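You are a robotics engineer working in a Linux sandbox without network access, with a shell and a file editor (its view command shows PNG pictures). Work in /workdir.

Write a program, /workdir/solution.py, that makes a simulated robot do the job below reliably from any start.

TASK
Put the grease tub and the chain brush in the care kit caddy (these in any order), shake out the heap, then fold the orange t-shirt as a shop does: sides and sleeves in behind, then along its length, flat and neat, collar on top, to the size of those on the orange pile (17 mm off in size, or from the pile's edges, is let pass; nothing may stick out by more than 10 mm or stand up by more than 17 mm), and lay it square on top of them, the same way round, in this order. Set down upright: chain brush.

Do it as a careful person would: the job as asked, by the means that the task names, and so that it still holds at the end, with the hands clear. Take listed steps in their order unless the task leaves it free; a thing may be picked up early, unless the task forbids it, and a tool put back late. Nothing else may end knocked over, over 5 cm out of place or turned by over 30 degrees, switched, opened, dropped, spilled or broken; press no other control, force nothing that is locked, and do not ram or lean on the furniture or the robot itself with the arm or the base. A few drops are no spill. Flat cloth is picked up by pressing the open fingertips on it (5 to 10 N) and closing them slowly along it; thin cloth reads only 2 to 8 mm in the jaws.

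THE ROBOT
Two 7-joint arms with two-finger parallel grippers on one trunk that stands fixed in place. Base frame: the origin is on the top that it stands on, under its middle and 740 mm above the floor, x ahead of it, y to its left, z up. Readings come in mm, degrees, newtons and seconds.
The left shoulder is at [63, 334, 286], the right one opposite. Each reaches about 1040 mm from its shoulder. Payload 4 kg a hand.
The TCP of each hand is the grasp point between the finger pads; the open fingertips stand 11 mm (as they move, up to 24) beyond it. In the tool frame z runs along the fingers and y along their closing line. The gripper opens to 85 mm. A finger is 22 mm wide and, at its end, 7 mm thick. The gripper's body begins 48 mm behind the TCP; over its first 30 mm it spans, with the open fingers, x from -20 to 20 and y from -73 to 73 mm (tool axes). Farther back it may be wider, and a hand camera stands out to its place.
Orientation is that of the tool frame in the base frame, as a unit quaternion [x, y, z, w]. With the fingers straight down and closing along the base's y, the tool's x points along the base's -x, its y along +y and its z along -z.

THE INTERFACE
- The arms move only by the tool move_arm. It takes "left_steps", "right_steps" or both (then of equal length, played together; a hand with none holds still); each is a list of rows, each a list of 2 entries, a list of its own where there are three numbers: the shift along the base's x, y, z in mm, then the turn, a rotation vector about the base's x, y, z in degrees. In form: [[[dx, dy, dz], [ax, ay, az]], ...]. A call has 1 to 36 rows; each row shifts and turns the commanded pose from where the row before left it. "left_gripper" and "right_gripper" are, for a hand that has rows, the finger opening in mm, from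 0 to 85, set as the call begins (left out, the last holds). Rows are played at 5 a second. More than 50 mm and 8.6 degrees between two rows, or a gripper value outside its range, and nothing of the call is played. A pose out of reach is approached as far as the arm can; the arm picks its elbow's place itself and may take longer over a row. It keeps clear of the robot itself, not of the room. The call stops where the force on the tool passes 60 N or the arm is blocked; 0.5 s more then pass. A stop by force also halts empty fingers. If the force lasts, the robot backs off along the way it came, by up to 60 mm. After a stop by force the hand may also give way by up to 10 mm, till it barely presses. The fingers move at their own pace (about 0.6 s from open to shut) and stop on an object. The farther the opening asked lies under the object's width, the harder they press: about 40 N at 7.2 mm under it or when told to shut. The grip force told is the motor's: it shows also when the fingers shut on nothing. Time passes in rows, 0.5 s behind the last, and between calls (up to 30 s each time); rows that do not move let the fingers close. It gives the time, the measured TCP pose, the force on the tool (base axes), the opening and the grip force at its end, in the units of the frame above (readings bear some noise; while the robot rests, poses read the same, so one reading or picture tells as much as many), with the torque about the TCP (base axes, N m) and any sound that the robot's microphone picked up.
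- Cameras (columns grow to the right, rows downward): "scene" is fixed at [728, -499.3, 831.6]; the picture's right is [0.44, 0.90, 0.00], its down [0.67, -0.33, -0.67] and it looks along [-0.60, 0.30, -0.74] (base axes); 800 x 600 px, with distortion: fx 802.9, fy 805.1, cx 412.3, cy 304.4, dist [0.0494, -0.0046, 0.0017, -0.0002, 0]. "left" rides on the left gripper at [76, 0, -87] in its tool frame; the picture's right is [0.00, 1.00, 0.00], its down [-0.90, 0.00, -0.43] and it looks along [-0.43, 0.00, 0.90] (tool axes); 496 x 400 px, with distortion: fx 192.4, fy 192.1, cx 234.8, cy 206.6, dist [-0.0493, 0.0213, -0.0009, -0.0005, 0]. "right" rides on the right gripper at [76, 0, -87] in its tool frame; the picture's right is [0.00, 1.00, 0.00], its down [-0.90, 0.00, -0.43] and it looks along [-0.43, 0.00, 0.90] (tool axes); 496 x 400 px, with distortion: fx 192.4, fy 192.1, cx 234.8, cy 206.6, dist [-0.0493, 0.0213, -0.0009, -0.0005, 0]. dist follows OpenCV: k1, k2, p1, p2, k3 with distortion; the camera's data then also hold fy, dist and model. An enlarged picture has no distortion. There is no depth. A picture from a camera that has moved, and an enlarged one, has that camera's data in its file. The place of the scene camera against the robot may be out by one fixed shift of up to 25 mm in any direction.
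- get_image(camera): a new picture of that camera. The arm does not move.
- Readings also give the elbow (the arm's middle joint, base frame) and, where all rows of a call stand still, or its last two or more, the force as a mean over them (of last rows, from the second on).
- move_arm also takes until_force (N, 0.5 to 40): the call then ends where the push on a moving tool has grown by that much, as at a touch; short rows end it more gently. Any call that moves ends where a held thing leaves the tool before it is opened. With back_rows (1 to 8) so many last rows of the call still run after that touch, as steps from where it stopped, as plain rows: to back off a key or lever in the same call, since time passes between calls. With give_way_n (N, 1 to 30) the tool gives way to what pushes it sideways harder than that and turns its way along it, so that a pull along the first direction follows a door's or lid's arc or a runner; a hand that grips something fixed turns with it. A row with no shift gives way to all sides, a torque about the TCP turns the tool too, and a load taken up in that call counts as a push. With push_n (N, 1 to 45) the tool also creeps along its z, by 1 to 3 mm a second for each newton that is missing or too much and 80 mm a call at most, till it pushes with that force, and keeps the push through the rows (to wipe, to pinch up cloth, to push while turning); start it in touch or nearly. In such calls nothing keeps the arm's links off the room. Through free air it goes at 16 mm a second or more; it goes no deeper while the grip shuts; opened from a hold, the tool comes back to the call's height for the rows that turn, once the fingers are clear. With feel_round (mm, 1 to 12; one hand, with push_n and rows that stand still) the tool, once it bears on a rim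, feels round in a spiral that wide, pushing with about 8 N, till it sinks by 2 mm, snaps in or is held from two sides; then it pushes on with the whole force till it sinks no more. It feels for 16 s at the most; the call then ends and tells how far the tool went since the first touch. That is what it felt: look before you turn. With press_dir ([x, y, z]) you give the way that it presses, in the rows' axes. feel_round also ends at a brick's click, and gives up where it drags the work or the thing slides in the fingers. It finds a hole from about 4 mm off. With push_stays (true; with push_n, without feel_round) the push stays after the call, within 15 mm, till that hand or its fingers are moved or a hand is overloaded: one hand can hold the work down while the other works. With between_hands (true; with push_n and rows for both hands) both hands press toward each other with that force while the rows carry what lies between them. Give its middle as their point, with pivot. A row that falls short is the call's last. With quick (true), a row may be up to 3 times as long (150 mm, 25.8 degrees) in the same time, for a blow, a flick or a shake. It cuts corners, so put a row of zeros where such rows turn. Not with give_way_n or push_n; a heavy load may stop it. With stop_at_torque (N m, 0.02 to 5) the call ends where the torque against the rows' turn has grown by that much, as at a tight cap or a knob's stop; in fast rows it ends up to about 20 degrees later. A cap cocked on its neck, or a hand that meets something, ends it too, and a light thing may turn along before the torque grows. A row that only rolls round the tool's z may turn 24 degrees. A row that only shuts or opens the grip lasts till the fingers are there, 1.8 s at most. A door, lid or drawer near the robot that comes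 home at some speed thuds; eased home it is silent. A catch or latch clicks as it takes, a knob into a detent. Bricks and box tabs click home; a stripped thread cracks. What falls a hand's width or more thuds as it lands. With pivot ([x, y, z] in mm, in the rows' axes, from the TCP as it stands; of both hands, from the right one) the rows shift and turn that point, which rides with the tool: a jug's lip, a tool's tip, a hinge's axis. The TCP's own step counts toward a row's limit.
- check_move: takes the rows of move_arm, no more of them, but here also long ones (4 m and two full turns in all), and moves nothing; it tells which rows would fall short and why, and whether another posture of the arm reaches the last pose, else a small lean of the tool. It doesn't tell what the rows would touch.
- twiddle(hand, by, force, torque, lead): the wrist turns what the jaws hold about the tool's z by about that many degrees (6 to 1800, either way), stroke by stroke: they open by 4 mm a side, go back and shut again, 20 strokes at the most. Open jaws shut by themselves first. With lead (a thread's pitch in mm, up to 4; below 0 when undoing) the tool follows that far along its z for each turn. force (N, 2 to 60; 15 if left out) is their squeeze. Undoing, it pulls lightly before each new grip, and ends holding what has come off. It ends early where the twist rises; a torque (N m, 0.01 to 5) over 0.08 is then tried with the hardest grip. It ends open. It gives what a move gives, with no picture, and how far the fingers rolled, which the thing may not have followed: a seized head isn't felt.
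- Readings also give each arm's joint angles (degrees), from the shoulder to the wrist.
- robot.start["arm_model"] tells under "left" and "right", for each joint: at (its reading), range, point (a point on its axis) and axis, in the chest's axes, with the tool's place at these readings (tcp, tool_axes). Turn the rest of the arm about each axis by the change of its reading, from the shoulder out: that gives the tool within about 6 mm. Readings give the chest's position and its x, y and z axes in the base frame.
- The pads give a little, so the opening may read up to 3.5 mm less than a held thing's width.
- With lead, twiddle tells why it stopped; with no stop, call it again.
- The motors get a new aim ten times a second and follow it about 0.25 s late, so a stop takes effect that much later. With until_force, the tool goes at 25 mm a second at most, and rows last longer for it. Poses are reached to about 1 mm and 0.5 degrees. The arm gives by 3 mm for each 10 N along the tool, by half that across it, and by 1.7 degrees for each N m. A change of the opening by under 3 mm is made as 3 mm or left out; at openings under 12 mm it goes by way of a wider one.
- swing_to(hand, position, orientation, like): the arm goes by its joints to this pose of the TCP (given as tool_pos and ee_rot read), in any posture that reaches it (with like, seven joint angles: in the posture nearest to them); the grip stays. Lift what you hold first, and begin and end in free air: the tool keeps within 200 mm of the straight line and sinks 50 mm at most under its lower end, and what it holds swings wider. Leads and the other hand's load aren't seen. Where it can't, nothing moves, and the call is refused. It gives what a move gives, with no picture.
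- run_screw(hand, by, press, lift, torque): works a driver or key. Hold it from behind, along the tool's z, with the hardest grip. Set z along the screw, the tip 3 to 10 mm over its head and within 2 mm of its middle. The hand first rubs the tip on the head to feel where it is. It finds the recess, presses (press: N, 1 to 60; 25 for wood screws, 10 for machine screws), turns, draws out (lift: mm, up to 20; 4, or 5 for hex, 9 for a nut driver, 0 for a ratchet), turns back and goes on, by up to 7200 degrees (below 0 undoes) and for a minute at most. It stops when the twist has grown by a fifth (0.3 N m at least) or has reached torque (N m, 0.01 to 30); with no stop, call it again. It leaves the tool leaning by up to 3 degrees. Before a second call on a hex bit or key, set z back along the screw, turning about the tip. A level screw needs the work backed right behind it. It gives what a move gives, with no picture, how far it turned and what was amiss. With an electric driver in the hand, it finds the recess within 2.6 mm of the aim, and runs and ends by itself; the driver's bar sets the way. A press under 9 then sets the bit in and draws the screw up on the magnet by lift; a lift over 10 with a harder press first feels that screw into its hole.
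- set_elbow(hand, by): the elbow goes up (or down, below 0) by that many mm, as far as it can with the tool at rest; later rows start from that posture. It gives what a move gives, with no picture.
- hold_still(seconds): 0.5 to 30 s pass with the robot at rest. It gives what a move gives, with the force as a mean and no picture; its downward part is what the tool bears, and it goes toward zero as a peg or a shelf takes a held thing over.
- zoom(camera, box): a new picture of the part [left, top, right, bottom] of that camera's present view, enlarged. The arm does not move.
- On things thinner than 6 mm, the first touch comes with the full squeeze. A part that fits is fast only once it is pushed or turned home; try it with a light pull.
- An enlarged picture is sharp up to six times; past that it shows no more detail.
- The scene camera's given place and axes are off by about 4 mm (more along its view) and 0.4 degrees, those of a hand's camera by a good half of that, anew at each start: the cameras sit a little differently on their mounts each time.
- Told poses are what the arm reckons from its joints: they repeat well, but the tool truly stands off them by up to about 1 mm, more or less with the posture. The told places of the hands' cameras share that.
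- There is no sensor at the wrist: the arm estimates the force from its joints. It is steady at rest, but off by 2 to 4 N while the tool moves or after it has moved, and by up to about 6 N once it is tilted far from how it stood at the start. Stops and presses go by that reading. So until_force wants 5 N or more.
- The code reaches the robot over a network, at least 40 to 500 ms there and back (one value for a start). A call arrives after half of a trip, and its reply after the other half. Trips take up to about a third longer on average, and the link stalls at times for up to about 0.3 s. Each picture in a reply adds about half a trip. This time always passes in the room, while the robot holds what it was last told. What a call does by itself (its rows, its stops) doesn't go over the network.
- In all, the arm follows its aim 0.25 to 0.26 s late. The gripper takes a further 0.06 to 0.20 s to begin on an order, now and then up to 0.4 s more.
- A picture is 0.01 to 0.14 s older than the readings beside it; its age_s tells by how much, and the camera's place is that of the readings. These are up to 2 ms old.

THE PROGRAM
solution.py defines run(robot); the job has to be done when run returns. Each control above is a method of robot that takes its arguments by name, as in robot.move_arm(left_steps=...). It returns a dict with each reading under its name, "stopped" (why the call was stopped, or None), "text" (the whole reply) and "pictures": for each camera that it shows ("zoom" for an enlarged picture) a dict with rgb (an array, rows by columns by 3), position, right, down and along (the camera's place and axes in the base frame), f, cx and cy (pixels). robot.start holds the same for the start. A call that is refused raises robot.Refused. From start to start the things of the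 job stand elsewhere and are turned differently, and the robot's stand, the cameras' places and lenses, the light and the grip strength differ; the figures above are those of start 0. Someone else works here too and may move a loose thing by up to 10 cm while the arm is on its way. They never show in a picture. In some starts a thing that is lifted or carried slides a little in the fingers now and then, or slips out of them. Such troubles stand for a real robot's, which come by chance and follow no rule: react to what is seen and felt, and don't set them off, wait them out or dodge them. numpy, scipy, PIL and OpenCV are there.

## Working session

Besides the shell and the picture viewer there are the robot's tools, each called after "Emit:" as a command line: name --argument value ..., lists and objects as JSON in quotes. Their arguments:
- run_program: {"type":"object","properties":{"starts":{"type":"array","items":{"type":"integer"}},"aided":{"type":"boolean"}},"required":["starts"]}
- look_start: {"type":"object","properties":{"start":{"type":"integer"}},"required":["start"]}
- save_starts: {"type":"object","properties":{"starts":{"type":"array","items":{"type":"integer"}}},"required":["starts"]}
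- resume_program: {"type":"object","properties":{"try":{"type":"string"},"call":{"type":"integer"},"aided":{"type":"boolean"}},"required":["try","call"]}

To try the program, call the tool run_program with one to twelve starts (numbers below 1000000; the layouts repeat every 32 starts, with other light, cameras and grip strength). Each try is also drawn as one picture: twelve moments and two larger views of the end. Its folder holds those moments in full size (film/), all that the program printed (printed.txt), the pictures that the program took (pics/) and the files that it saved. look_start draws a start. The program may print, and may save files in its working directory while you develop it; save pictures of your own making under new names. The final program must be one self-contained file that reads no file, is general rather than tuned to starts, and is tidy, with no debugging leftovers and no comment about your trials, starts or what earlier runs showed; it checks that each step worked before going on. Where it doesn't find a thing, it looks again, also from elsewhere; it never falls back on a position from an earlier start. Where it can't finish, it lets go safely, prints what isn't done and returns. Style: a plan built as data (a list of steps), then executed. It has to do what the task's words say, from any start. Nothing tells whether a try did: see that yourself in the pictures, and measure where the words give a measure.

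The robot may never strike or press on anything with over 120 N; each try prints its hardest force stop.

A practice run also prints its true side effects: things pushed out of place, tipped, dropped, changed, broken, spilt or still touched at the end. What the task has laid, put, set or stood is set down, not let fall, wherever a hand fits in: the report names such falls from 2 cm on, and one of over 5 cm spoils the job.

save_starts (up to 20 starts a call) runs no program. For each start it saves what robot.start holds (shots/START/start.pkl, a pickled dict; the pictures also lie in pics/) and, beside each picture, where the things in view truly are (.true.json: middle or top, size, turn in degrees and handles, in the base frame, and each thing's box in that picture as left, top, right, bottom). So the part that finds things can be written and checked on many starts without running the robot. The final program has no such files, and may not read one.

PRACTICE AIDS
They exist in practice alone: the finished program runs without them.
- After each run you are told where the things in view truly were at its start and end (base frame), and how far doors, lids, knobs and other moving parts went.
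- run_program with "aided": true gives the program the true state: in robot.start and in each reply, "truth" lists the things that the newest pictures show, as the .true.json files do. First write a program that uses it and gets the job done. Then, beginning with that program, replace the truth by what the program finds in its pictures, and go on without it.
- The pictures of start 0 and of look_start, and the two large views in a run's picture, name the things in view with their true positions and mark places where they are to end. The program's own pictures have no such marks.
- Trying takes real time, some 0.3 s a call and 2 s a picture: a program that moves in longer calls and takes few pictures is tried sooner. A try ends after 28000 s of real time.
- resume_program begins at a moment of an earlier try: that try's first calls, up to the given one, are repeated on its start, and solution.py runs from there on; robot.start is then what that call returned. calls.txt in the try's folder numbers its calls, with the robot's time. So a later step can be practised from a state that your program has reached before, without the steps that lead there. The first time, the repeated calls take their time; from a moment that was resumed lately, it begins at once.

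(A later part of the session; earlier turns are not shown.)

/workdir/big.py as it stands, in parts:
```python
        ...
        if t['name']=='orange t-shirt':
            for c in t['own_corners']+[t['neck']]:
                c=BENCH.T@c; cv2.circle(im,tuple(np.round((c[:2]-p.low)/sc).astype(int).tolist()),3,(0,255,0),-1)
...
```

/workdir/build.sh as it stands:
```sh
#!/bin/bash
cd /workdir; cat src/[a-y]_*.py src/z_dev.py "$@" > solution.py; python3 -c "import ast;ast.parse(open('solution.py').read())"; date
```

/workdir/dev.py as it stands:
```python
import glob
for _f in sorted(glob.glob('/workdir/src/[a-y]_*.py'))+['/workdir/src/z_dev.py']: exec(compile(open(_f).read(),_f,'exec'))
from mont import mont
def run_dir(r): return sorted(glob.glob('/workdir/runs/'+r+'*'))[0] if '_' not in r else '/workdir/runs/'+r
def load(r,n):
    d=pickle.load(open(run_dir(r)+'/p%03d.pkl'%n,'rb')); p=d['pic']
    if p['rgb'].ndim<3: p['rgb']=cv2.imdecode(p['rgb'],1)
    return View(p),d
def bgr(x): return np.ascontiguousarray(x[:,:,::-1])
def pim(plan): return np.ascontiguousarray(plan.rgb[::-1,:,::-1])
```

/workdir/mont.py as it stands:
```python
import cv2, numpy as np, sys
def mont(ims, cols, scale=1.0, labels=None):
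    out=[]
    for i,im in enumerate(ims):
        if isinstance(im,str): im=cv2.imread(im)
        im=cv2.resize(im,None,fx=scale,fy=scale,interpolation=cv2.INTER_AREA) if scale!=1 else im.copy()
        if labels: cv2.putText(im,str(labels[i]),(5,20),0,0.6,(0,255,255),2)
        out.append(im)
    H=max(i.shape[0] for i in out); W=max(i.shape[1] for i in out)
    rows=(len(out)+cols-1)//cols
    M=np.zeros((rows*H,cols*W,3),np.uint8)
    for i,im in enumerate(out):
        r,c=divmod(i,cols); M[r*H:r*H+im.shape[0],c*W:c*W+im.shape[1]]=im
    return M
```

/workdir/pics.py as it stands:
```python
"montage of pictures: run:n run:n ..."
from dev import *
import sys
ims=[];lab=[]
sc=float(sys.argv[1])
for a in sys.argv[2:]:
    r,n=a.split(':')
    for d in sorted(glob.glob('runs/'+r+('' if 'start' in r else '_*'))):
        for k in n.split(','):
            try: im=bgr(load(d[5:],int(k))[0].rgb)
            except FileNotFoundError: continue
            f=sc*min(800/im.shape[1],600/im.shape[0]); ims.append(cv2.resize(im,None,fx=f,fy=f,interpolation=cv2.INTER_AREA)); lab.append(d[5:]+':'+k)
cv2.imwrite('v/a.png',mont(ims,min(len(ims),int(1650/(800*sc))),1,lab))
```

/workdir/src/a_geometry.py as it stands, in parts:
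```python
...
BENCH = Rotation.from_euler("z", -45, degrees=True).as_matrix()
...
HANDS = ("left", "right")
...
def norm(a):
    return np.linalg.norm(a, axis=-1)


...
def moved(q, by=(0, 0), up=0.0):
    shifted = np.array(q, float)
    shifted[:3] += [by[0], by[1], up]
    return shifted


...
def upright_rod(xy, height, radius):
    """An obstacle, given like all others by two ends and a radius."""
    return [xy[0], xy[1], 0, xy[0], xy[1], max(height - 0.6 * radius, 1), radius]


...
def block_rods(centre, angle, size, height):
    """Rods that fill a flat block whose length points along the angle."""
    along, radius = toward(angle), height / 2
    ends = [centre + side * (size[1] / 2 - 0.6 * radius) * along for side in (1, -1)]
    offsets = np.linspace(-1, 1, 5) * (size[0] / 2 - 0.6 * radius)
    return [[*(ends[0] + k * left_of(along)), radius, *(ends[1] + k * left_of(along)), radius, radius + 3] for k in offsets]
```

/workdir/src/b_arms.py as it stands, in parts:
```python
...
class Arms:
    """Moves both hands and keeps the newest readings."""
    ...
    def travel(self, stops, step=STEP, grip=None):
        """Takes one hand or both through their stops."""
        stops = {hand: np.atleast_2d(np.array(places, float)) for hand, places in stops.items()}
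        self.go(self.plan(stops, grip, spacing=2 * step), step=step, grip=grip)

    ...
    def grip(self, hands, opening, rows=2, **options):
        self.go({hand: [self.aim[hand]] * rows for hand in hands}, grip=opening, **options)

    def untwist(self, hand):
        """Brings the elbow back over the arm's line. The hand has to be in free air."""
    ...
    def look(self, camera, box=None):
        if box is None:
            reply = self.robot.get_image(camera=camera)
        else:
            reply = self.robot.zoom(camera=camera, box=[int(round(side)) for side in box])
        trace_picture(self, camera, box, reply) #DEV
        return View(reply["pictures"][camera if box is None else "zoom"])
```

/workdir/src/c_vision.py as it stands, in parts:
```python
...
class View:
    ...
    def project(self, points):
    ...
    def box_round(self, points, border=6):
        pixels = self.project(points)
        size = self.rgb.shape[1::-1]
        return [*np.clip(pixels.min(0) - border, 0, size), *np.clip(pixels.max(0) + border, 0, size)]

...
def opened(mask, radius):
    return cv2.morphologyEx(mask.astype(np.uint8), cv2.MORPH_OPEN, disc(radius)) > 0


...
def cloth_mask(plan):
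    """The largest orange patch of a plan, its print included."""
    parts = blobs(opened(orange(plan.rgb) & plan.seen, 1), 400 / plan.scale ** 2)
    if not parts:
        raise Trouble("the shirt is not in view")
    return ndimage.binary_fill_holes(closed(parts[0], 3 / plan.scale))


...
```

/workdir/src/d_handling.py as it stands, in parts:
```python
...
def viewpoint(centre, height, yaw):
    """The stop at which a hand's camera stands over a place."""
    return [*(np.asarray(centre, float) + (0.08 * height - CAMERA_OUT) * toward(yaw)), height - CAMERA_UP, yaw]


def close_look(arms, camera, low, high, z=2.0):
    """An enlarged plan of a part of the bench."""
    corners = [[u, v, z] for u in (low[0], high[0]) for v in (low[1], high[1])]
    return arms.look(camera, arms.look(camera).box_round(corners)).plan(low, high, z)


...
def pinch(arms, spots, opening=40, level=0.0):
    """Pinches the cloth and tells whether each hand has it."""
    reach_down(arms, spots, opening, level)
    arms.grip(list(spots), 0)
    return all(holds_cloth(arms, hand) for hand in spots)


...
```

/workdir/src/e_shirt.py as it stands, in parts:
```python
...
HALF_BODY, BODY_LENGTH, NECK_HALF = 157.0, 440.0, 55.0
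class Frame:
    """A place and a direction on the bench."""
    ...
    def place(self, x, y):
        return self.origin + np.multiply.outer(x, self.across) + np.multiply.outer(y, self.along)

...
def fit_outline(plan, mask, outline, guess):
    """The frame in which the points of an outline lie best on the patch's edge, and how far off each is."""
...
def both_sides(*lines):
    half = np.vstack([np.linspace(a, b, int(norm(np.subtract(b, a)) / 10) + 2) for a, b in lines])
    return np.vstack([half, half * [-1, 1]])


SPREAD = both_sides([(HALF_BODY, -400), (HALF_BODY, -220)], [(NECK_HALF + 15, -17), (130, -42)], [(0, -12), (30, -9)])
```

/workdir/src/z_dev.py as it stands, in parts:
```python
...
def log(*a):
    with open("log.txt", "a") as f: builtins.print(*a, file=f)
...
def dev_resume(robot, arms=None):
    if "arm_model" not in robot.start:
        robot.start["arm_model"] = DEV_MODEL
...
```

View /workdir/v/a.png

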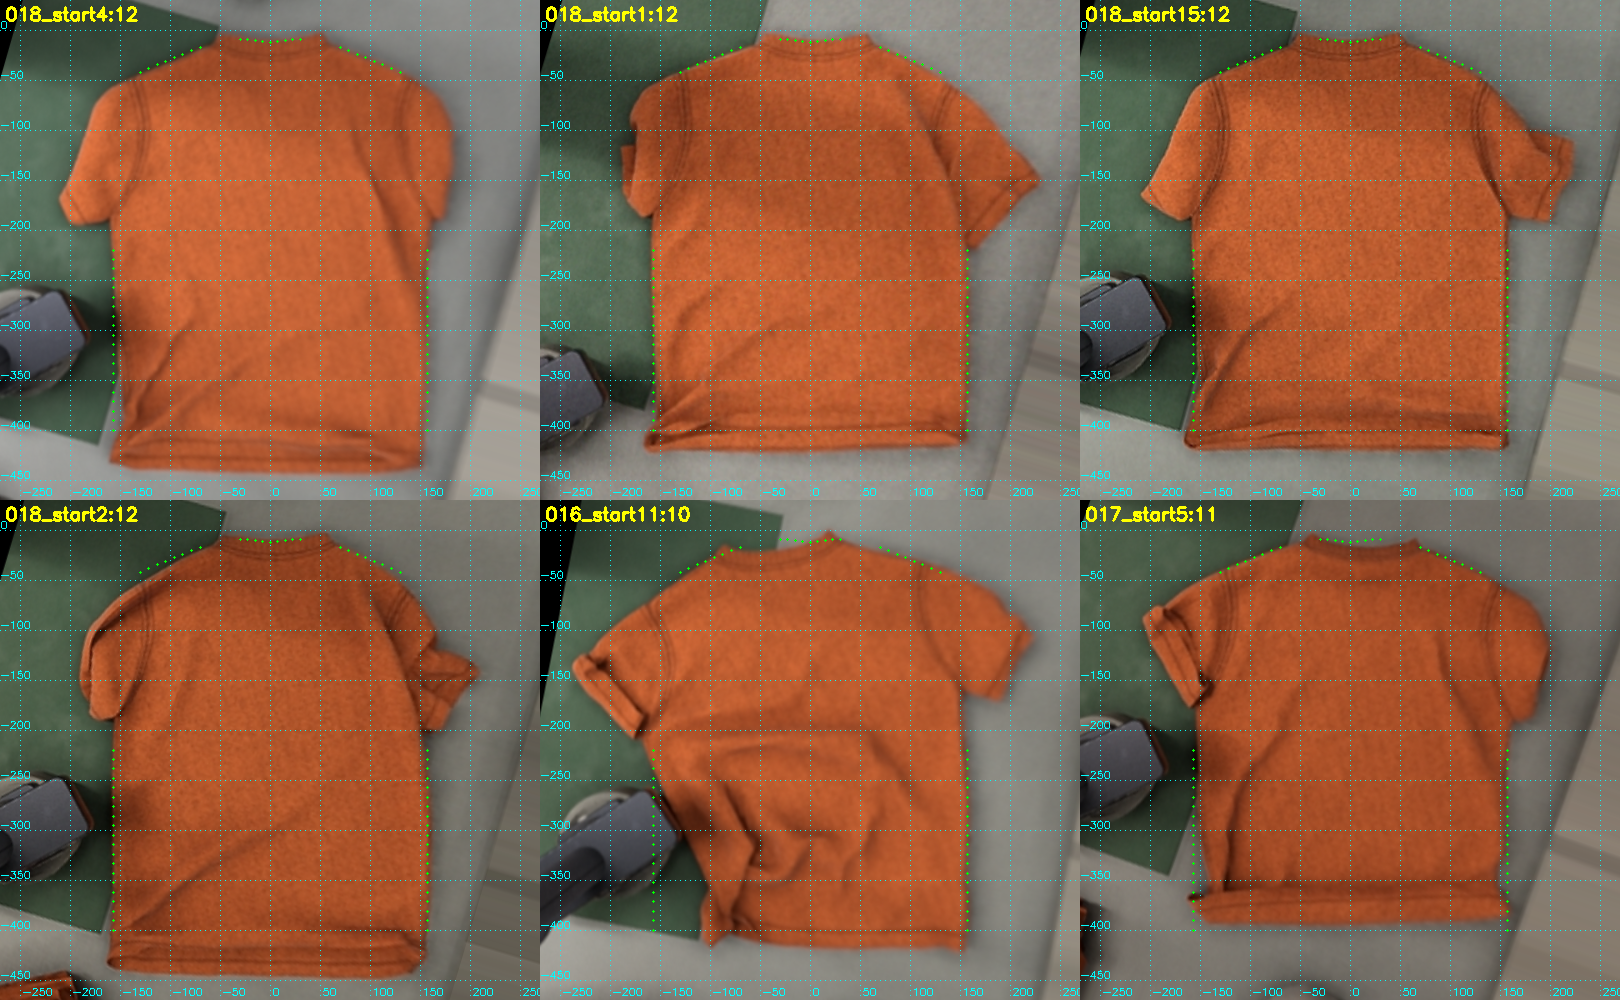

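```bash
cd /workdir && python3 - <<'E'
s=open('src/e_shirt.py').read()
s=s.replace('SPREAD = both_sides([(HALF_BODY, -400), (HALF_BODY, -220)], [(NECK_HALF + 15, -17), (130, -42)], [(0, -12), (30, -9)])',
 'SPREAD = both_sides([(HALF_BODY, -395), (HALF_BODY, -215)], [(NECK_HALF + 15, -13), (130, -38)], [(0, -6), (30, -4)])')
open('src/e_shirt.py','w').write(s)
E
cp ex.py ex_open.py
cat > ex2.py <<'E'


def survey(arms, frame, y=-220):
    centre = frame.place(0, y)
    arms.travel({"left": [moved(arms.aim["left"][:4], up=90), viewpoint(centre, 520, -90)],
                 "right": [moved(arms.aim["right"][:4], up=130), [430, -40, 260, 20]]}, grip=40)
    plan = close_look(arms, "left", (-170, -100), (470, 450), 6)
    return plan, cloth_mask(plan)


def turn_over(arms, targets, level, rise=0.85):
    starts = {hand: arms.aim[hand][:4].copy() for hand in targets}
    stops = {}
    for hand, (u, v, yaw) in targets.items():
        a, b = starts[hand], np.array([u, v, level, yaw])
        radius = norm(b[:2] - a[:2]) / 2
        stops[hand] = [moved(a + (b - a) * (1 - np.cos(t)) / 2, up=rise * radius * np.sin(t)) for t in np.linspace(0, np.pi, 7)[1:]]
    arms.travel(stops, step=30)


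def fold_side(arms, frame, plan, mask, side):
    own = frame.own(plan.grid[opened(mask, 3)]) * [side, 1]
    hem = np.percentile(own[(own[:, 0] > 120) & (own[:, 0] < 145), 1], 0.3)
    edge = own[abs(own[:, 1] - hem - 22) < 10, 0].max()
    upper = own[(own[:, 1] > -175)]
    score = upper @ [1, 0.15]
    tip = upper[score > score.max() - 3].mean(0)
    grips = {"left": (edge - 3, hem + 20), "right": (tip[0] - 6, tip[1])}
    log("grips", side, grips)
    spots = {hand: (*frame.place(side * x, y), frame.angle) for hand, (x, y) in grips.items()}
    arms.travel({hand: [u, v, 150, yaw] for hand, (u, v, yaw) in spots.items()})
    log("pinch", pinch(arms, spots, 34))
    turn_over(arms, {hand: (*frame.place(side * (2 * 96 - x), y), frame.angle) for hand, (x, y) in grips.items()}, 14)
    arms.grip(HANDS, 30)


def run(robot):
    dev_resume(robot)
    arms = Arms(robot)
    arms.things = np.array([upright_rod((403, 113), 98, 19), upright_rod((403, 50), 88, 16)] + block_rods(np.array([-290, 0]), 85, (189, 229), 64))
    plan = close_look(arms, "left", (-170, -100), (470, 450), 6)
    mask = cloth_mask(plan)
    frame, _ = fit_outline(plan, mask, SPREAD, Frame((350, 145), -17))
    arms.travel({"left": [60, 150, 60, -100]})
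    arms.look("left")
    arms.travel({"left": [60, 150, 160, -60]})
    for side in (1, -1):
        fold_side(arms, frame, plan, mask, side)
        plan, mask = survey(arms, frame)
    own = frame.own(plan.grid[opened(mask, 3)])
    grips = {}
    for hand, x in (("left", 68), ("right", -68)):
        grips[hand] = (x, own[abs(own[:, 0] - x) < 10, 1].min() + 5)
    yaws = {"left": frame.angle - 90, "right": frame.angle + 90}
    yaws = {"left": frame.angle + 90, "right": frame.angle + 270}
    spots = {hand: (*frame.place(x, y), yaws[hand]) for hand, (x, y) in grips.items()}
    arms.travel({"left": [[60, 330, 250, -20], [*spots["left"][:2], 100, yaws["left"]]],
                 "right": [[250, 80, 250, 130], [*spots["right"][:2], 100, yaws["right"]]]})
    log("pinch", pinch(arms, spots, 38))
    turn_over(arms, {hand: (*frame.place(x, -2 * 236 - y), yaws[hand]) for hand, (x, y) in grips.items()}, 22, 0.7)
    arms.grip(HANDS, 30)
    arms.travel({"left": [moved(arms.aim["left"][:4], up=90), [*frame.place(100, -200), 250, 0]],
                 "right": [moved(arms.aim["right"][:4], up=130), [380, 0, 260, 120]]}, grip=40)
    plan, mask = survey(arms, frame, -120)
    arms.look("scene")
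E
./build.sh ex2.py
```

```text
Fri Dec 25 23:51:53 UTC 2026
```

Emit:
resume_program --try "018_start4" --call 47 --aided true

```text
start 4: the program ran to its end; ended at 182 s after 31 calls; force stops 0; side effects: none; picture: runs/019_start4/film.png
truly, at the start (base frame, mm): grease tub middle [284.0, -301.0, 19.0], turned -38.0 degrees; care kit caddy top [304.0, -471.0, 4.0], turned -45.0 degrees; chain brush middle [210.0, -347.0, 18.0], turned -47.0 degrees; orange t-shirt middle [338.0, 0.0, 22.0], its own corners (two of the hem, then the upper outer ends) [[293.0, 32.0, 3.0], [346.0, 0.0, 2.0], [302.0, -59.0, 1.0], [416.0, 96.0, 2.0]], the middle of its top edge [392.0, -21.0, 2.0], 22% lying open; care kit caddy middle [334.0, -441.0, 11.0], turned -45.0 degrees; wash bottle middle [364.0, -206.0, 49.0], turned -45.0 degrees; yellow polishing cloth middle [517.0, -226.0, 16.0], its own corners [[541.0, -240.0, 1.0], [475.0, -301.0, 1.0], [583.0, -285.0, 48.0], [618.0, -148.0, 1.0]], 27% lying open; oil bottle middle [320.0, -250.0, 44.0], turned -45.0 degrees
truly, at the end (base frame, mm): grease tub middle [284.0, -301.0, 19.0], turned -38.0 degrees; care kit caddy top [304.0, -471.0, 4.0], turned -45.0 degrees; chain brush middle [210.0, -347.0, 18.0], turned -47.0 degrees; orange t-shirt middle [282.0, -34.0, 15.0], its own corners (two of the hem, then the upper outer ends) [[305.0, -158.0, 15.0], [388.0, -108.0, 17.0], [319.0, 0.0, 14.0], [240.0, -34.0, 15.0]], the middle of its top edge [338.0, -131.0, 2.0], 26% lying open; oil bottle middle [320.0, -250.0, 44.0], turned -45.0 degrees; wash bottle middle [364.0, -206.0, 49.0], turned -45.0 degrees; bottle cap middle [177.0, -392.0, 10.0], turned -45.0 degrees; care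 kit caddy middle [334.0, -441.0, 11.0], turned -45.0 degrees; bottle cap middle [144.0, -426.0, 10.0], turned -45.0 degrees; yellow polishing cloth middle [517.0, -226.0, 16.0], its own corners [[541.0, -240.0, 1.0], [475.0, -301.0, 1.0], [583.0, -285.0, 48.0], [618.0, -148.0, 1.0]], 27% lying open
```

```bash
cd /workdir; d=$(ls -d runs/019*); cut -c1-170 $d/log.txt; python3 pics.py 0.68 $(basename $d):3,5,7,9,10
```

```text
#1 pic 1 left  [[-98, 110, 12], [-18, 411, 13], [263, 337, 8], [182, 37, 3], [348, 148, 8]] open 0.91 top 32.0
#2 pic 2 left zoom [[-98, 110, 12], [-18, 411, 13], [263, 337, 8], [182, 37, 3], [348, 148, 8]] open 0.91 top 32.0
#3 l 10 r  2 t110.7 [59, 150, 60, -100, 0, 0] e0.9 F [0, 0, 1] gap 40.5  sw1 q7 69 
#4 pic 3 left  [[-98, 110, 12], [-18, 411, 13], [263, 337, 8], [182, 37, 3], [348, 148, 8]] open 0.91 top 32.0
#5 l  6 r  1 t112.8 [61, 150, 161, -60, 0, 0] e0.9 F [-2, -2, 0] gap 40.9  sw0 q7 34 
grips 1 {'left': (np.float64(147.40500846915538), np.float64(-412.18355325389655)), 'right': (np.float64(173.27055462503424), np.float64(-95.82289739460516))}
#6 l 13 r  2 t117.0 [4, 398, 150, -16, -6, 23] e1.2 F [-1, 0, 1] gap 40.9  sw-1 q7 -6 
#6 r 13 r  2 t117.0 [314, 333, 150, -17, 0, 0] e1.4 F [0, 0, -1] gap 39.5  sw0 q7 -101 
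#7 l  7 r  4 t119.0 [1, 398, 3, -16, -12, 20] e1.5 F [-3, 0, 6] gap 35.1  sw-9 q7 -18 
#7 r  7 r  4 t119.0 [313, 334, 2, -17, 0, 0] e2.8 F [-2, 0, 4] gap 34.0  sw0 q7 -100 
#8 l  2 r 10 t121.5 [3, 399, 6, -16, -12, 21] e3.4 F [-1, 0, 15] gap 1.1  sw-9 q7 -18 
#8 r  2 r 10 t121.5 [313, 334, 3, -17, 0, 0] e3.7 F [-3, -1, 5] gap 2.5  sw0 q7 -100 
pinch True
#9 l 12 r 15 t124.7 [-27, 300, 13, -17, -18, 4] e1.2 F [-1, -1, 0] gap 1.1  sw4 q7 0 
#9 r 12 r 15 t124.7 [270, 186, 14, -17, 0, 0] e0.5 F [-1, 1, 1] gap 2.5  sw0 q7 -105 
#10 l  2 r  5 t126.1 [-27, 300, 14, -17, -18, 4] e1.0 F [-1, -1, 0] gap 30.4  sw4 q7 0 
#10 r  2 r  5 t126.1 [270, 186, 14, -17, 0, 0] e0.5 F [-1, 1, 1] gap 30.4  sw0 q7 -105 
#11 l 16 r  6 t130.0 [144, 237, 409, -90, 0, 0] e1.2 F [1, 1, 0] gap 40.5  sw3 q7 81 
#11 r 16 r  6 t130.0 [430, -40, 261, 20, 0, 1] e0.7 F [-1, 1, 1] gap 40.5  sw-7 q7 -31 
#12 pic 4 left  [[-104, 129, 12], [-42, 330, 17], [240, 228, 16], [181, 40, 3], [349, 153, 2]] open 0.7 top 41.0
#13 pic 5 left zoom [[-104, 129, 12], [-42, 330, 17], [240, 228, 16], [181, 40, 3], [349, 153, 2]] open 0.7 top 41.0
grips -1 {'left': (np.float64(140.67479563957022), np.float64(-416.8650001817188)), 'right': (np.float64(195.5464886442754), np.float64(-158.97835468854126))}
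#14 l 12 r  2 t133.7 [-84, 124, 149, -16, 0, 0] e1.2 F [-1, -2, 1] gap 40.5  sw-13 q7 -18 
#14 r 12 r  2 t133.7 [148, -2, 150, -16, 0, 0] e0.5 F [-1, 1, 0] gap 40.5  sw-2 q7 -143 
#15 l  7 r  4 t136.3 [-83, 124, 6, -16, -18, 0] e3.0 F [0, 0, 9] gap 34.8  sw27 q7 -60 
#15 r  7 r  4 t136.3 [149, 0, 3, -16, -4, -7] e3.7 F [1, 3, 10] gap 35.9  sw-12 q7 -157 
#16 l  2 r  6 t137.7 [-82, 123, 5, -16, -18, 0] e2.9 F [-1, -1, 7] gap 2.1  sw26 q7 -60 
#16 r  2 r  6 t137.7 [149, -3, 5, -16, -4, -7] e5.2 F [-1, -2, 20] gap 2.5  sw-12 q7 -157 
pinch True
#17 l 12 r 20 t141.6 [-57, 209, 15, -16, -21, 12] e1.4 F [-2, -2, 0] gap 2.1  sw27 q7 -54 
#17 r 12 r 20 t141.6 [205, 190, 14, -17, 0, 0] e0.9 F [-2, 2, 0] gap 2.5  sw-10 q7 -136 
#18 l  2 r  9 t143.2 [-57, 209, 15, -16, -21, 12] e1.3 F [-2, -2, -1] gap 30.0  sw27 q7 -54 
#18 r  2 r  9 t143.2 [205, 190, 14, -17, 0, 0] e0.8 F [-2, 2, 0] gap 30.4  sw-10 q7 -136 
#19 l 16 r  8 t147.2 [145, 237, 410, -90, 6, 23] e1.0 F [1, 0, 0] gap 40.1  sw28 q7 43 
#19 r 16 r  8 t147.2 [431, -40, 260, 20, 0, 1] e1.3 F [-2, 1, 0] gap 40.5  sw0 q7 -23 
#20 pic 6 left  [[-75, 229, 14], [-42, 313, 17], [238, 214, 16], [201, 137, 16], [343, 132, 2]] open 0.51 top 33.0
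#21 pic 7 left zoom [[-75, 229, 14], [-42, 313, 17], [238, 214, 16], [201, 137, 16], [343, 132, 2]] open 0.51 top 33.0
#22 l 32 r  4 t155.4 [-34, 327, 100, 73, -13, 0] e1.3 F [-1, -1, 0] gap 40.1  sw12 q7 -80 TIGHT {'wall': (1, 14)}
#22 r 32 r  4 t155.4 [-85, 199, 100, 253, 4, 7] e1.9 F [0, 0, 2] gap 40.5  sw-28 q7 86 
#23 l  5 r  6 t157.7 [-35, 327, 1, 73, -23, 6] e1.3 F [0, 0, 5] gap 40.1  sw14 q7 -108 
#23 r  5 r  6 t157.7 [-83, 200, 3, 253, 0, 4] e3.1 F [0, 1, 6] gap 37.6  sw-29 q7 84 
#24 l  2 r 22 t163.5 [-39, 328, 6, 73, -23, 7] e7.6 F [-1, 1, 22] gap 2.5  sw14 q7 -107 
#24 r  2 r 22 t163.5 [-83, 200, 4, 253, 0, 4] e4.0 F [0, 1, 8] gap 2.5  sw-29 q7 84 
pinch True
#25 l 24 r 25 t169.1 [333, 217, 22, 73, -23, -6] e1.1 F [-1, 0, -1] gap 2.5  sw28 q7 -87 
#25 r 24 r 25 t169.1 [303, 85, 21, 253, 4, 0] e1.4 F [-1, 0, 0] gap 2.5  sw-18 q7 108 
#26 l  2 r  7 t170.9 [334, 217, 22, 73, -23, -6] e0.8 F [-1, 0, -2] gap 30.4  sw28 q7 -87 
#26 r  2 r  7 t170.9 [303, 85, 22, 253, 4, 0] e1.2 F [0, -1, 0] gap 30.4  sw-18 q7 108 
#27 l 24 r  8 t176.5 [193, 293, 251, 0, -12, 20] e0.8 F [0, 0, 1] gap 40.5  sw26 q7 -34 
#27 r 24 r  8 t176.5 [380, 1, 260, 120, 0, 0] e1.5 F [-1, 1, -1] gap 40.5  sw19 q7 78 
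#28 l 20 r  3 t181.2 [241, 209, 409, -90, 9, 16] e0.3 F [-1, 1, 2] gap 40.5  sw39 q7 47 TIGHT {'wall': (7, 4)}
#28 r 20 r  3 t181.2 [430, -41, 260, 20, 0, 0] e1.2 F [-1, 1, 0] gap 40.5  sw35 q7 11 
#29 pic 8 left  [[327, 104, 15], [351, 198, 17], [226, 226, 14], [194, 146, 15], [332, 146, 2]] open 0.26 top 46.0
#30 pic 9 left zoom [[327, 104, 15], [351, 198, 17], [226, 226, 14], [194, 146, 15], [332, 146, 2]] open 0.26 top 46.0
#31 pic 10 scene  [[327, 104, 15], [351, 198, 17], [226, 226, 14], [194, 146, 15], [332, 146, 2]] open 0.26 top 46.0
```

View /workdir/v/a.png

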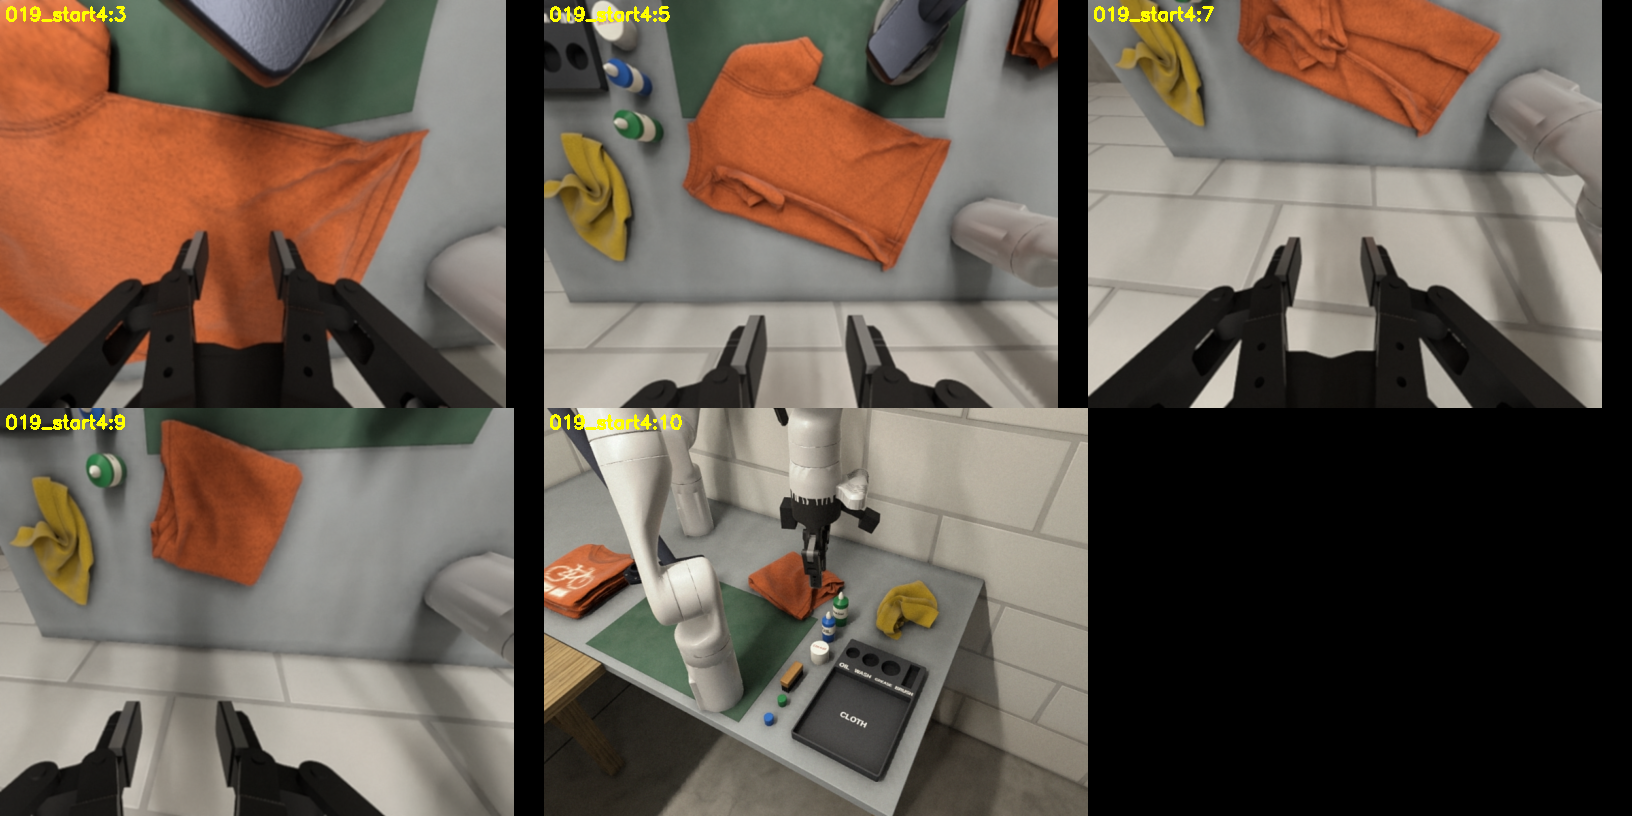

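```bash
cd /workdir && cat > fr.py <<'E'
"plans in a frame: fr.py 'u,v,angle' 'x0,x1,y0,y1' scale run:n[:z] ..."
from dev import *
import sys
u,v_,ang=eval(sys.argv[1]); x0,x1,y0,y1=eval(sys.argv[2]); sc=float(sys.argv[3]); F=Frame((u,v_),ang); ims=[];lab=[]
for a in sys.argv[4:]:
    r,n,*z=a.split(':'); v,d=load(r,int(n)); z=float(z[0]) if z else 6
    X,Y=np.meshgrid(np.arange(x0,x1,sc),np.arange(y1,y0,-sc)); P=F.place(X,Y)
    px=v.project(np.dstack([P,np.full_like(X,z)])).astype(np.float32); im=bgr(cv2.remap(v.rgb,px[...,0],px[...,1],cv2.INTER_LINEAR))
    for x in range(-300,301,50):
        if x0<=x<x1: c=int((x-x0)/sc); im[::5,c]=(255,255,0); cv2.putText(im,str(x),(c+2,im.shape[0]-4),0,0.35,(255,255,0),1)
    for y in range(-500,301,50):
        if y0<y<=y1: c=int((y1-y)/sc); im[c,::5]=(255,255,0); cv2.putText(im,str(y),(0,c-2),0,0.35,(255,255,0),1)
    for t in d['truth'] or []:
        if t['name']=='orange t-shirt':
            for c in t['own_corners']+[t['neck']]:
                o=F.own((BENCH.T@c)[:2]); cv2.circle(im,(int((o[0]-x0)/sc),int((y1-o[1])/sc)),3,(0,255,0),-1)
    ims.append(im); lab.append(a)
cv2.imwrite('v/a.png',mont(ims,min(len(ims),max(1,int(1700/ims[0].shape[1]))),1,lab))
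E
python3 fr.py 356,142,-16.2 "-220,190,-470,30" 1 019_start4:2 019_start4:5 019_start4:7 019_start4:9:12; python3 - <<'E'
from dev import *
v,d=load('019_start4',9)
print([t for t in d['truth'] if 'shirt' in t['name']])
E
```

```text
[{'name': 'orange t-shirt', 'centre': [282.0, -34.0, 15.0], 'corners': [[417.0, -79.0, 17.0], [311.0, 90.0, 8.0], [171.0, 4.0, 20.0], [272.0, -182.0, 17.0]], 'top_z': 46.0, 'own_corners': [[305.0, -158.0, 15.0], [388.0, -108.0, 17.0], [319.0, 0.0, 14.0], [240.0, -34.0, 15.0]], 'lies_open': 0.26, 'neck': [338.0, -131.0, 2.0]}]
```

View /workdir/v/a.png

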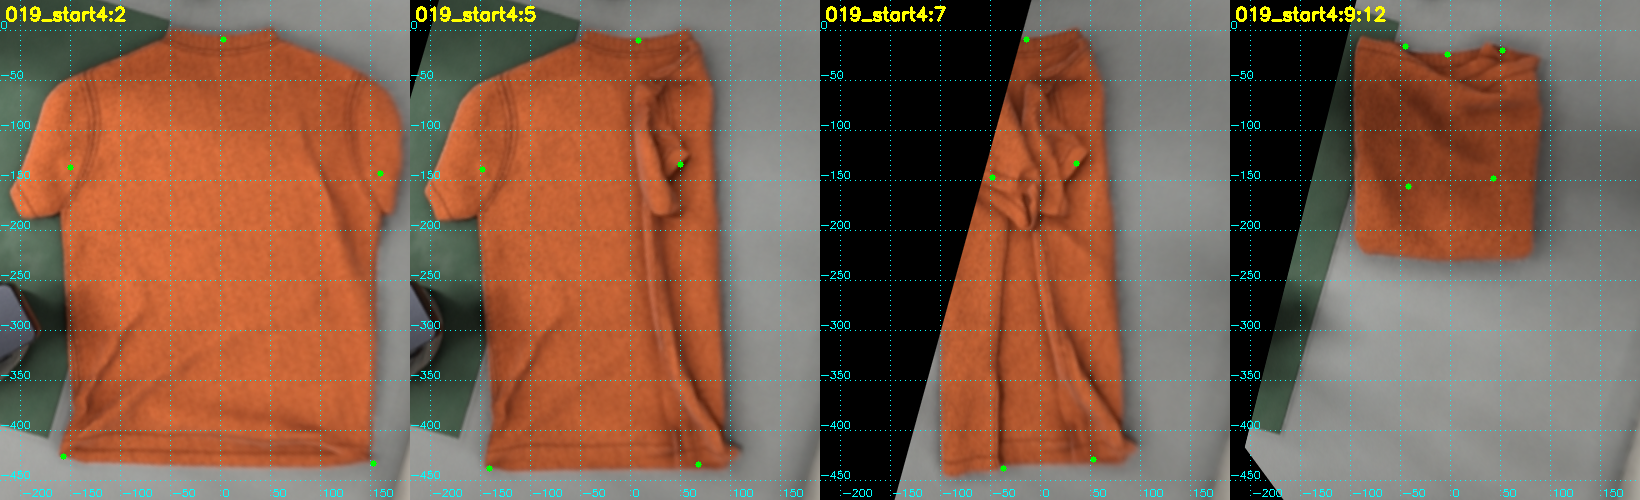

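```bash
cd /workdir && tail -3 runs/019_start4/calls.txt; python3 - <<'E'
from dev import *
ims=[];lab=[]
for r in sorted(glob.glob('runs/018_*')):
    v,d=load(r[5:],1); p=v.plan((-520,-260),(-60,220),62,1.15); im=pim(p)
    T=[t for t in d['truth'] if t['name'].startswith('folded')]
    print(r[9:],[(np.round(BENCH.T@t['centre']).astype(int).tolist(),t['yaw']) for t in T],T[0]['size'] if T else '')
    ims.append(im); lab.append(r[9:])
cv2.imwrite('v/a.png',mont(ims,4,1,lab))
E
```

```text
76 181.3 s get_image
77 181.5 s zoom
78 181.8 s get_image
start0 [([-376, 33, 52], -61.0), ([-368, 41, 31], -60.0), ([-377, 36, 10], -63.0)] [189.0, 229.0, 21.0]
start1 [([-190, -76, 52], -54.0), ([-180, -66, 31], -53.0), ([-185, -73, 10], -55.0)] [189.0, 229.0, 21.0]
start11 [([-271, 22, 52], -59.0), ([-261, 30, 31], -58.0), ([-270, 25, 10], -61.0)] [189.0, 229.0, 21.0]
start15 [([-301, -33, 52], -46.0), ([-299, -21, 31], -45.0), ([-303, -28, 10], -47.0)] [189.0, 229.0, 21.0]
start2 [([-250, 30, 52], -70.0), ([-247, 37, 31], -68.0), ([-257, 33, 10], -71.0)] [189.0, 229.0, 21.0]
start30 [([-272, -25, 52], -27.0), ([-272, -15, 31], -26.0), ([-278, -22, 10], -28.0)] [189.0, 229.0, 21.0]
start4 [([-250, -83, 52], -43.0), ([-250, -69, 31], -42.0), ([-253, -76, 10], -45.0)] [189.0, 229.0, 21.0]
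start5 [([-225, -69, 52], -43.0), ([-226, -57, 31], -42.0), ([-230, -63, 10], -44.0)] [189.0, 229.0, 21.0]
```

View /workdir/v/a.png

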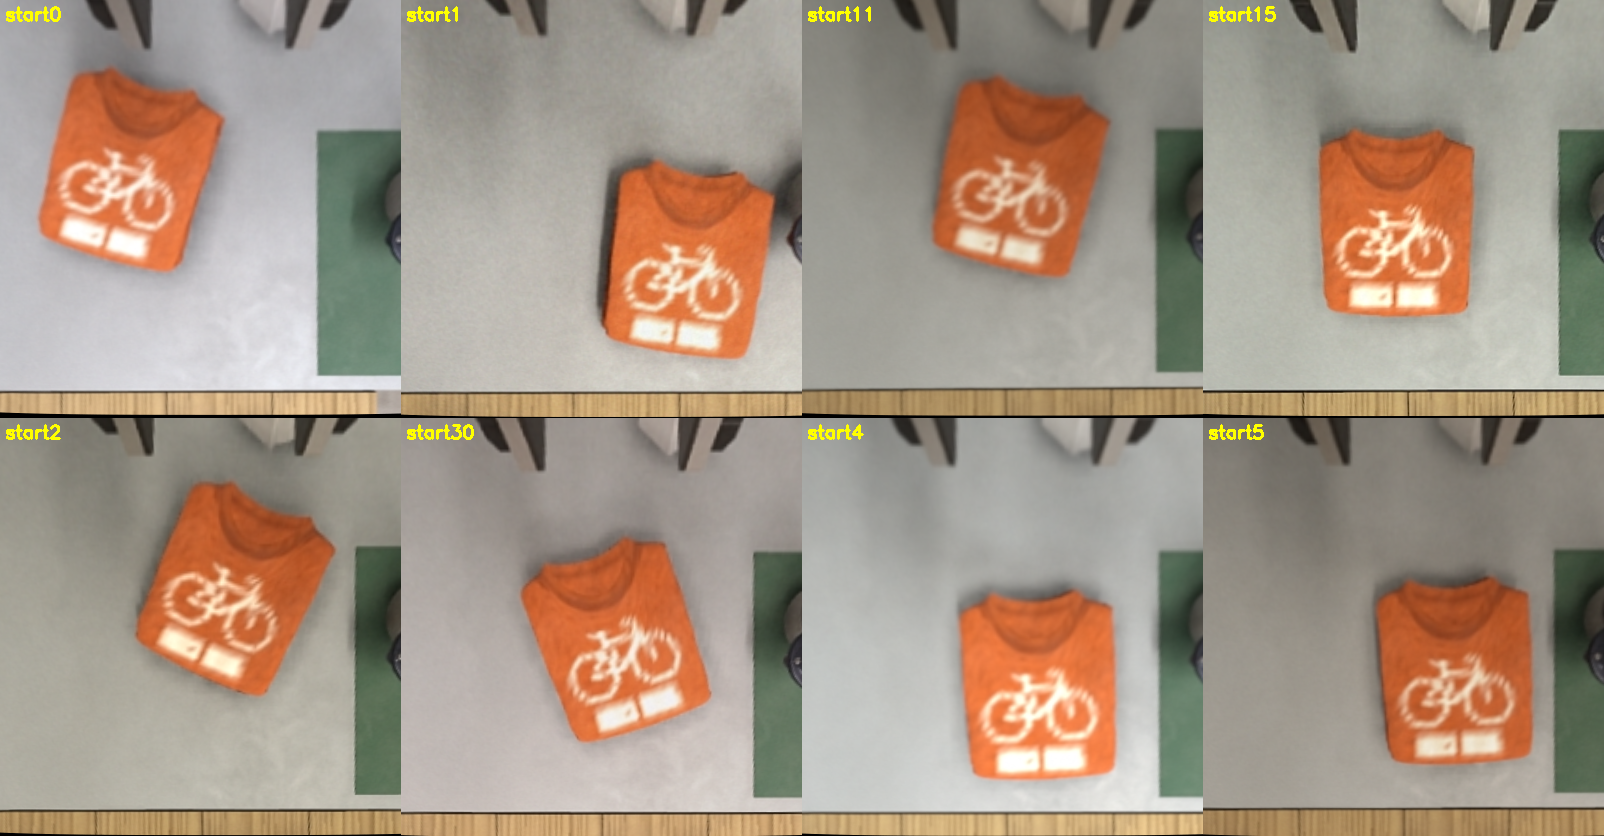

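```bash
cd /workdir && cat > ex3.py <<'E'


def run(robot):
    dev_resume(robot)
    arms = Arms(robot)
    pile = Frame((-250, -83), 92)
    arms.things = np.array([upright_rod((403, 113), 98, 19), upright_rod((403, 50), 88, 16)])
    arms.untwist("left")
    arms.untwist("right")
    frame = Frame((356, 142), -16.2)
    spot = frame.place(-3, -213)
    yaw = frame.angle - 90
    arms.travel({"left": [*spot, 120, yaw], "right": [470, 60, 200, -20]})
    log(pinch(arms, {"left": (*spot, yaw)}, 50, 2))
    arms.travel({"left": [[*frame.place(-3, -190), 70, yaw], [*frame.place(-3, -130), 170, yaw], [*frame.place(-3, -100), 250, yaw], [*frame.place(-3, -130), 300, yaw]]}, step=30)
    arms.look("scene")
    arms.look("right")
    end_yaw = pile.angle - 270
    arms.travel({"left": [[100, 220, 320, -115], [-50, 170, 320, -140], [-170, 80, 320, -170], [*pile.place(0, 118), 310, end_yaw]]}, step=30)
    arms.grip(["left"], 0, rows=4)
    arms.look("scene")
    path = [(118, 275), (105, 258), (50, 225), (-10, 180), (-60, 130), (-92, 90), (-102, 68)]
    arms.travel({"left": [[*pile.place(0, y), z, end_yaw] for y, z in path[:3]]}, step=15)
    arms.look("scene")
    arms.travel({"left": [[*pile.place(0, y), z, end_yaw] for y, z in path[3:]]}, step=20)
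    arms.look("scene")
    arms.grip(["left"], 50)
    arms.travel({"left": [moved(arms.aim["left"][:4], up=80), viewpoint(pile.origin, 420, -120)]})
    close_look(arms, "left", pile.origin - 170, pile.origin + 170, 75)
    scene = arms.look("scene")
    arms.look("scene", scene.box_round([[*(pile.origin + [a, b]), z] for a in (-150, 150) for b in (-150, 150) for z in (0, 100)]))
E
./build.sh ex3.py
```

```text
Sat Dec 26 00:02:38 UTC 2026
```

Emit:
resume_program --try "019_start4" --call 78 --aided true

```text
start 4: the program ran to its end; ended at 225 s after 21 calls; force stops 0; side effects: none; picture: runs/020_start4/film.png
truly, at the start (base frame, mm): grease tub middle [284.0, -301.0, 19.0], turned -38.0 degrees; care kit caddy top [304.0, -471.0, 4.0], turned -45.0 degrees; chain brush middle [210.0, -347.0, 18.0], turned -47.0 degrees; orange t-shirt middle [338.0, 0.0, 22.0], its own corners (two of the hem, then the upper outer ends) [[293.0, 32.0, 3.0], [346.0, 0.0, 2.0], [302.0, -59.0, 1.0], [416.0, 96.0, 2.0]], the middle of its top edge [392.0, -21.0, 2.0], 22% lying open; care kit caddy middle [334.0, -441.0, 11.0], turned -45.0 degrees; wash bottle middle [364.0, -206.0, 49.0], turned -45.0 degrees; yellow polishing cloth middle [517.0, -226.0, 16.0], its own corners [[541.0, -240.0, 1.0], [475.0, -301.0, 1.0], [583.0, -285.0, 48.0], [618.0, -148.0, 1.0]], 27% lying open; oil bottle middle [320.0, -250.0, 44.0], turned -45.0 degrees
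truly, at the end (base frame, mm): grease tub middle [284.0, -301.0, 19.0], turned -38.0 degrees; care kit caddy top [304.0, -471.0, 4.0], turned -45.0 degrees; chain brush middle [210.0, -347.0, 18.0], turned -47.0 degrees; orange t-shirt middle [-244.0, 96.0, 80.0], its own corners (two of the hem, then the upper outer ends) [[-222.0, 206.0, 66.0], [-161.0, 116.0, 75.0], [-200.0, 58.0, 81.0], [-282.0, 116.0, 82.0]], the middle of its top edge [-142.0, 179.0, 64.0], 25% lying open; oil bottle middle [320.0, -250.0, 44.0], turned -45.0 degrees; wash bottle middle [364.0, -206.0, 49.0], turned -45.0 degrees; care kit caddy middle [334.0, -441.0, 11.0], turned -45.0 degrees; yellow polishing cloth middle [517.0, -226.0, 16.0], its own corners [[541.0, -240.0, 1.0], [475.0, -301.0, 1.0], [583.0, -285.0, 48.0], [618.0, -148.0, 1.0]], 27% lying open; folded orange t-shirt middle [-235.0, 118.0, 52.0], turned -43.0 degrees; folded orange t-shirt middle [-226.0, 128.0, 31.0], turned -42.0 degrees; bottle cap middle [177.0, -392.0, 10.0], turned -45.0 degrees; folded orange t-shirt middle [-233.0, 125.0, 10.0], turned -45.0 degrees; bottle cap middle [144.0, -426.0, 10.0], turned -45.0 degrees
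```

```bash
cd /workdir; d=$(ls -d runs/020*); cut -c1-170 $d/log.txt; python3 pics.py 0.5 $(basename $d):1,2,3,4,5,7,9
```

```text
#1 untwist left [ 26.  28. -74.  69.  45. 106.  48.] [68. 14.  1. 70. 18. 94. 70.] 186.0 [ 0.5  0.2  0.5  0.1 -0.2  0.1] time_s: 186.0
#2 untwist right [-81. -24. -52. 120. -20.  77.  12.] [ -2. -12.  -0. 121.  -0.  70. -24.] 190.4 [ 0.   0.3 -0.2 -0.2  0.2  0.3] time_s: 190.4
#3 l  8 r180 t192.7 [150, 198, 120, -106, 0, 0] e1.0 F [0, 0, 0] gap 40.5  sw0 q7 92 
#3 r  8 r180 t192.7 [470, 60, 200, -20, 0, 0] e0.4 F [0, 0, 1] gap 40.5  sw-1 q7 -72 
#4 l  5 r  6 t194.5 [153, 198, 5, -106, 1, 0] e4.5 F [1, -1, 8] gap 51.1  sw1 q7 90 
#5 l  2 r 37 t200.3 [154, 197, 8, -106, 1, 0] e7.0 F [1, -3, 16] gap 8.0  sw1 q7 91 
True
#6 l 14 r 20 t203.8 [231, 176, 300, -106, 0, 0] e0.7 F [0, 1, 0] gap 7.2  sw1 q7 92 
#7 pic 1 scene  [[239, 113, 93], [264, 220, 120], [243, 221, 227], [220, 148, 240], [231, 204, 89]] open 0.09 top 324.0
#8 pic 2 right  [[263, 113, 95], [273, 215, 120], [247, 221, 227], [224, 145, 240], [239, 199, 89]] open 0.09 top 324.0
#9 l 22 r 27 t209.3 [-254, 35, 310, -178, 0, 0] e0.5 F [1, -2, 0] gap 7.2  sw-22 q7 95 
#10 l  4 r  5 t210.7 [-254, 35, 310, -178, 0, 0] e0.7 F [0, -2, 0] gap 7.2  sw-22 q7 95 
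#11 pic 3 scene  [[-301, 4, 99], [-201, 23, 127], [-204, 39, 234], [-283, 38, 247], [-228, 54, 98]] open 0.09 top 334.0
#12 l 12 r 16 t213.9 [-252, -33, 224, -178, 0, 0] e0.5 F [0, 0, -1] gap 7.2  sw17 q7 59 
#13 pic 4 scene  [[-301, -7, 65], [-194, -5, 67], [-198, -20, 150], [-282, -26, 161], [-222, 47, 29]] open 0.13 top 249.0
#14 l 14 r 21 t217.6 [-246, -184, 71, -178, 5, -18] e3.6 F [1, 3, 8] gap 7.2  sw19 q7 18 
#15 pic 5 scene  [[-305, -21, 72], [-199, -39, 81], [-185, -107, 79], [-280, -126, 81], [-230, 15, 65]] open 0.23 top 112.0
#16 l  2 r 16 t220.6 [-246, -184, 74, -178, 5, -18] e6.1 F [2, -1, 1] gap 50.7  sw19 q7 19 
#17 l 11 r  7 t223.8 [-229, -47, 307, -120, 0, 0] e1.8 F [0, 0, 0] gap 50.4  sw5 q7 18 
#18 pic 6 left  [[-303, -11, 66], [-196, -32, 75], [-182, -100, 81], [-281, -117, 82], [-227, 26, 64]] open 0.25 top 106.0
#19 pic 7 left zoom [[-303, -11, 66], [-196, -32, 75], [-182, -100, 81], [-281, -117, 82], [-227, 26, 64]] open 0.25 top 106.0
#20 pic 8 scene  [[-303, -11, 66], [-196, -32, 75], [-182, -100, 81], [-281, -117, 82], [-227, 26, 64]] open 0.25 top 106.0
#21 pic 9 scene zoom [[-303, -11, 66], [-196, -32, 75], [-182, -100, 81], [-281, -117, 82], [-227, 26, 64]] open 0.25 top 106.0
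```

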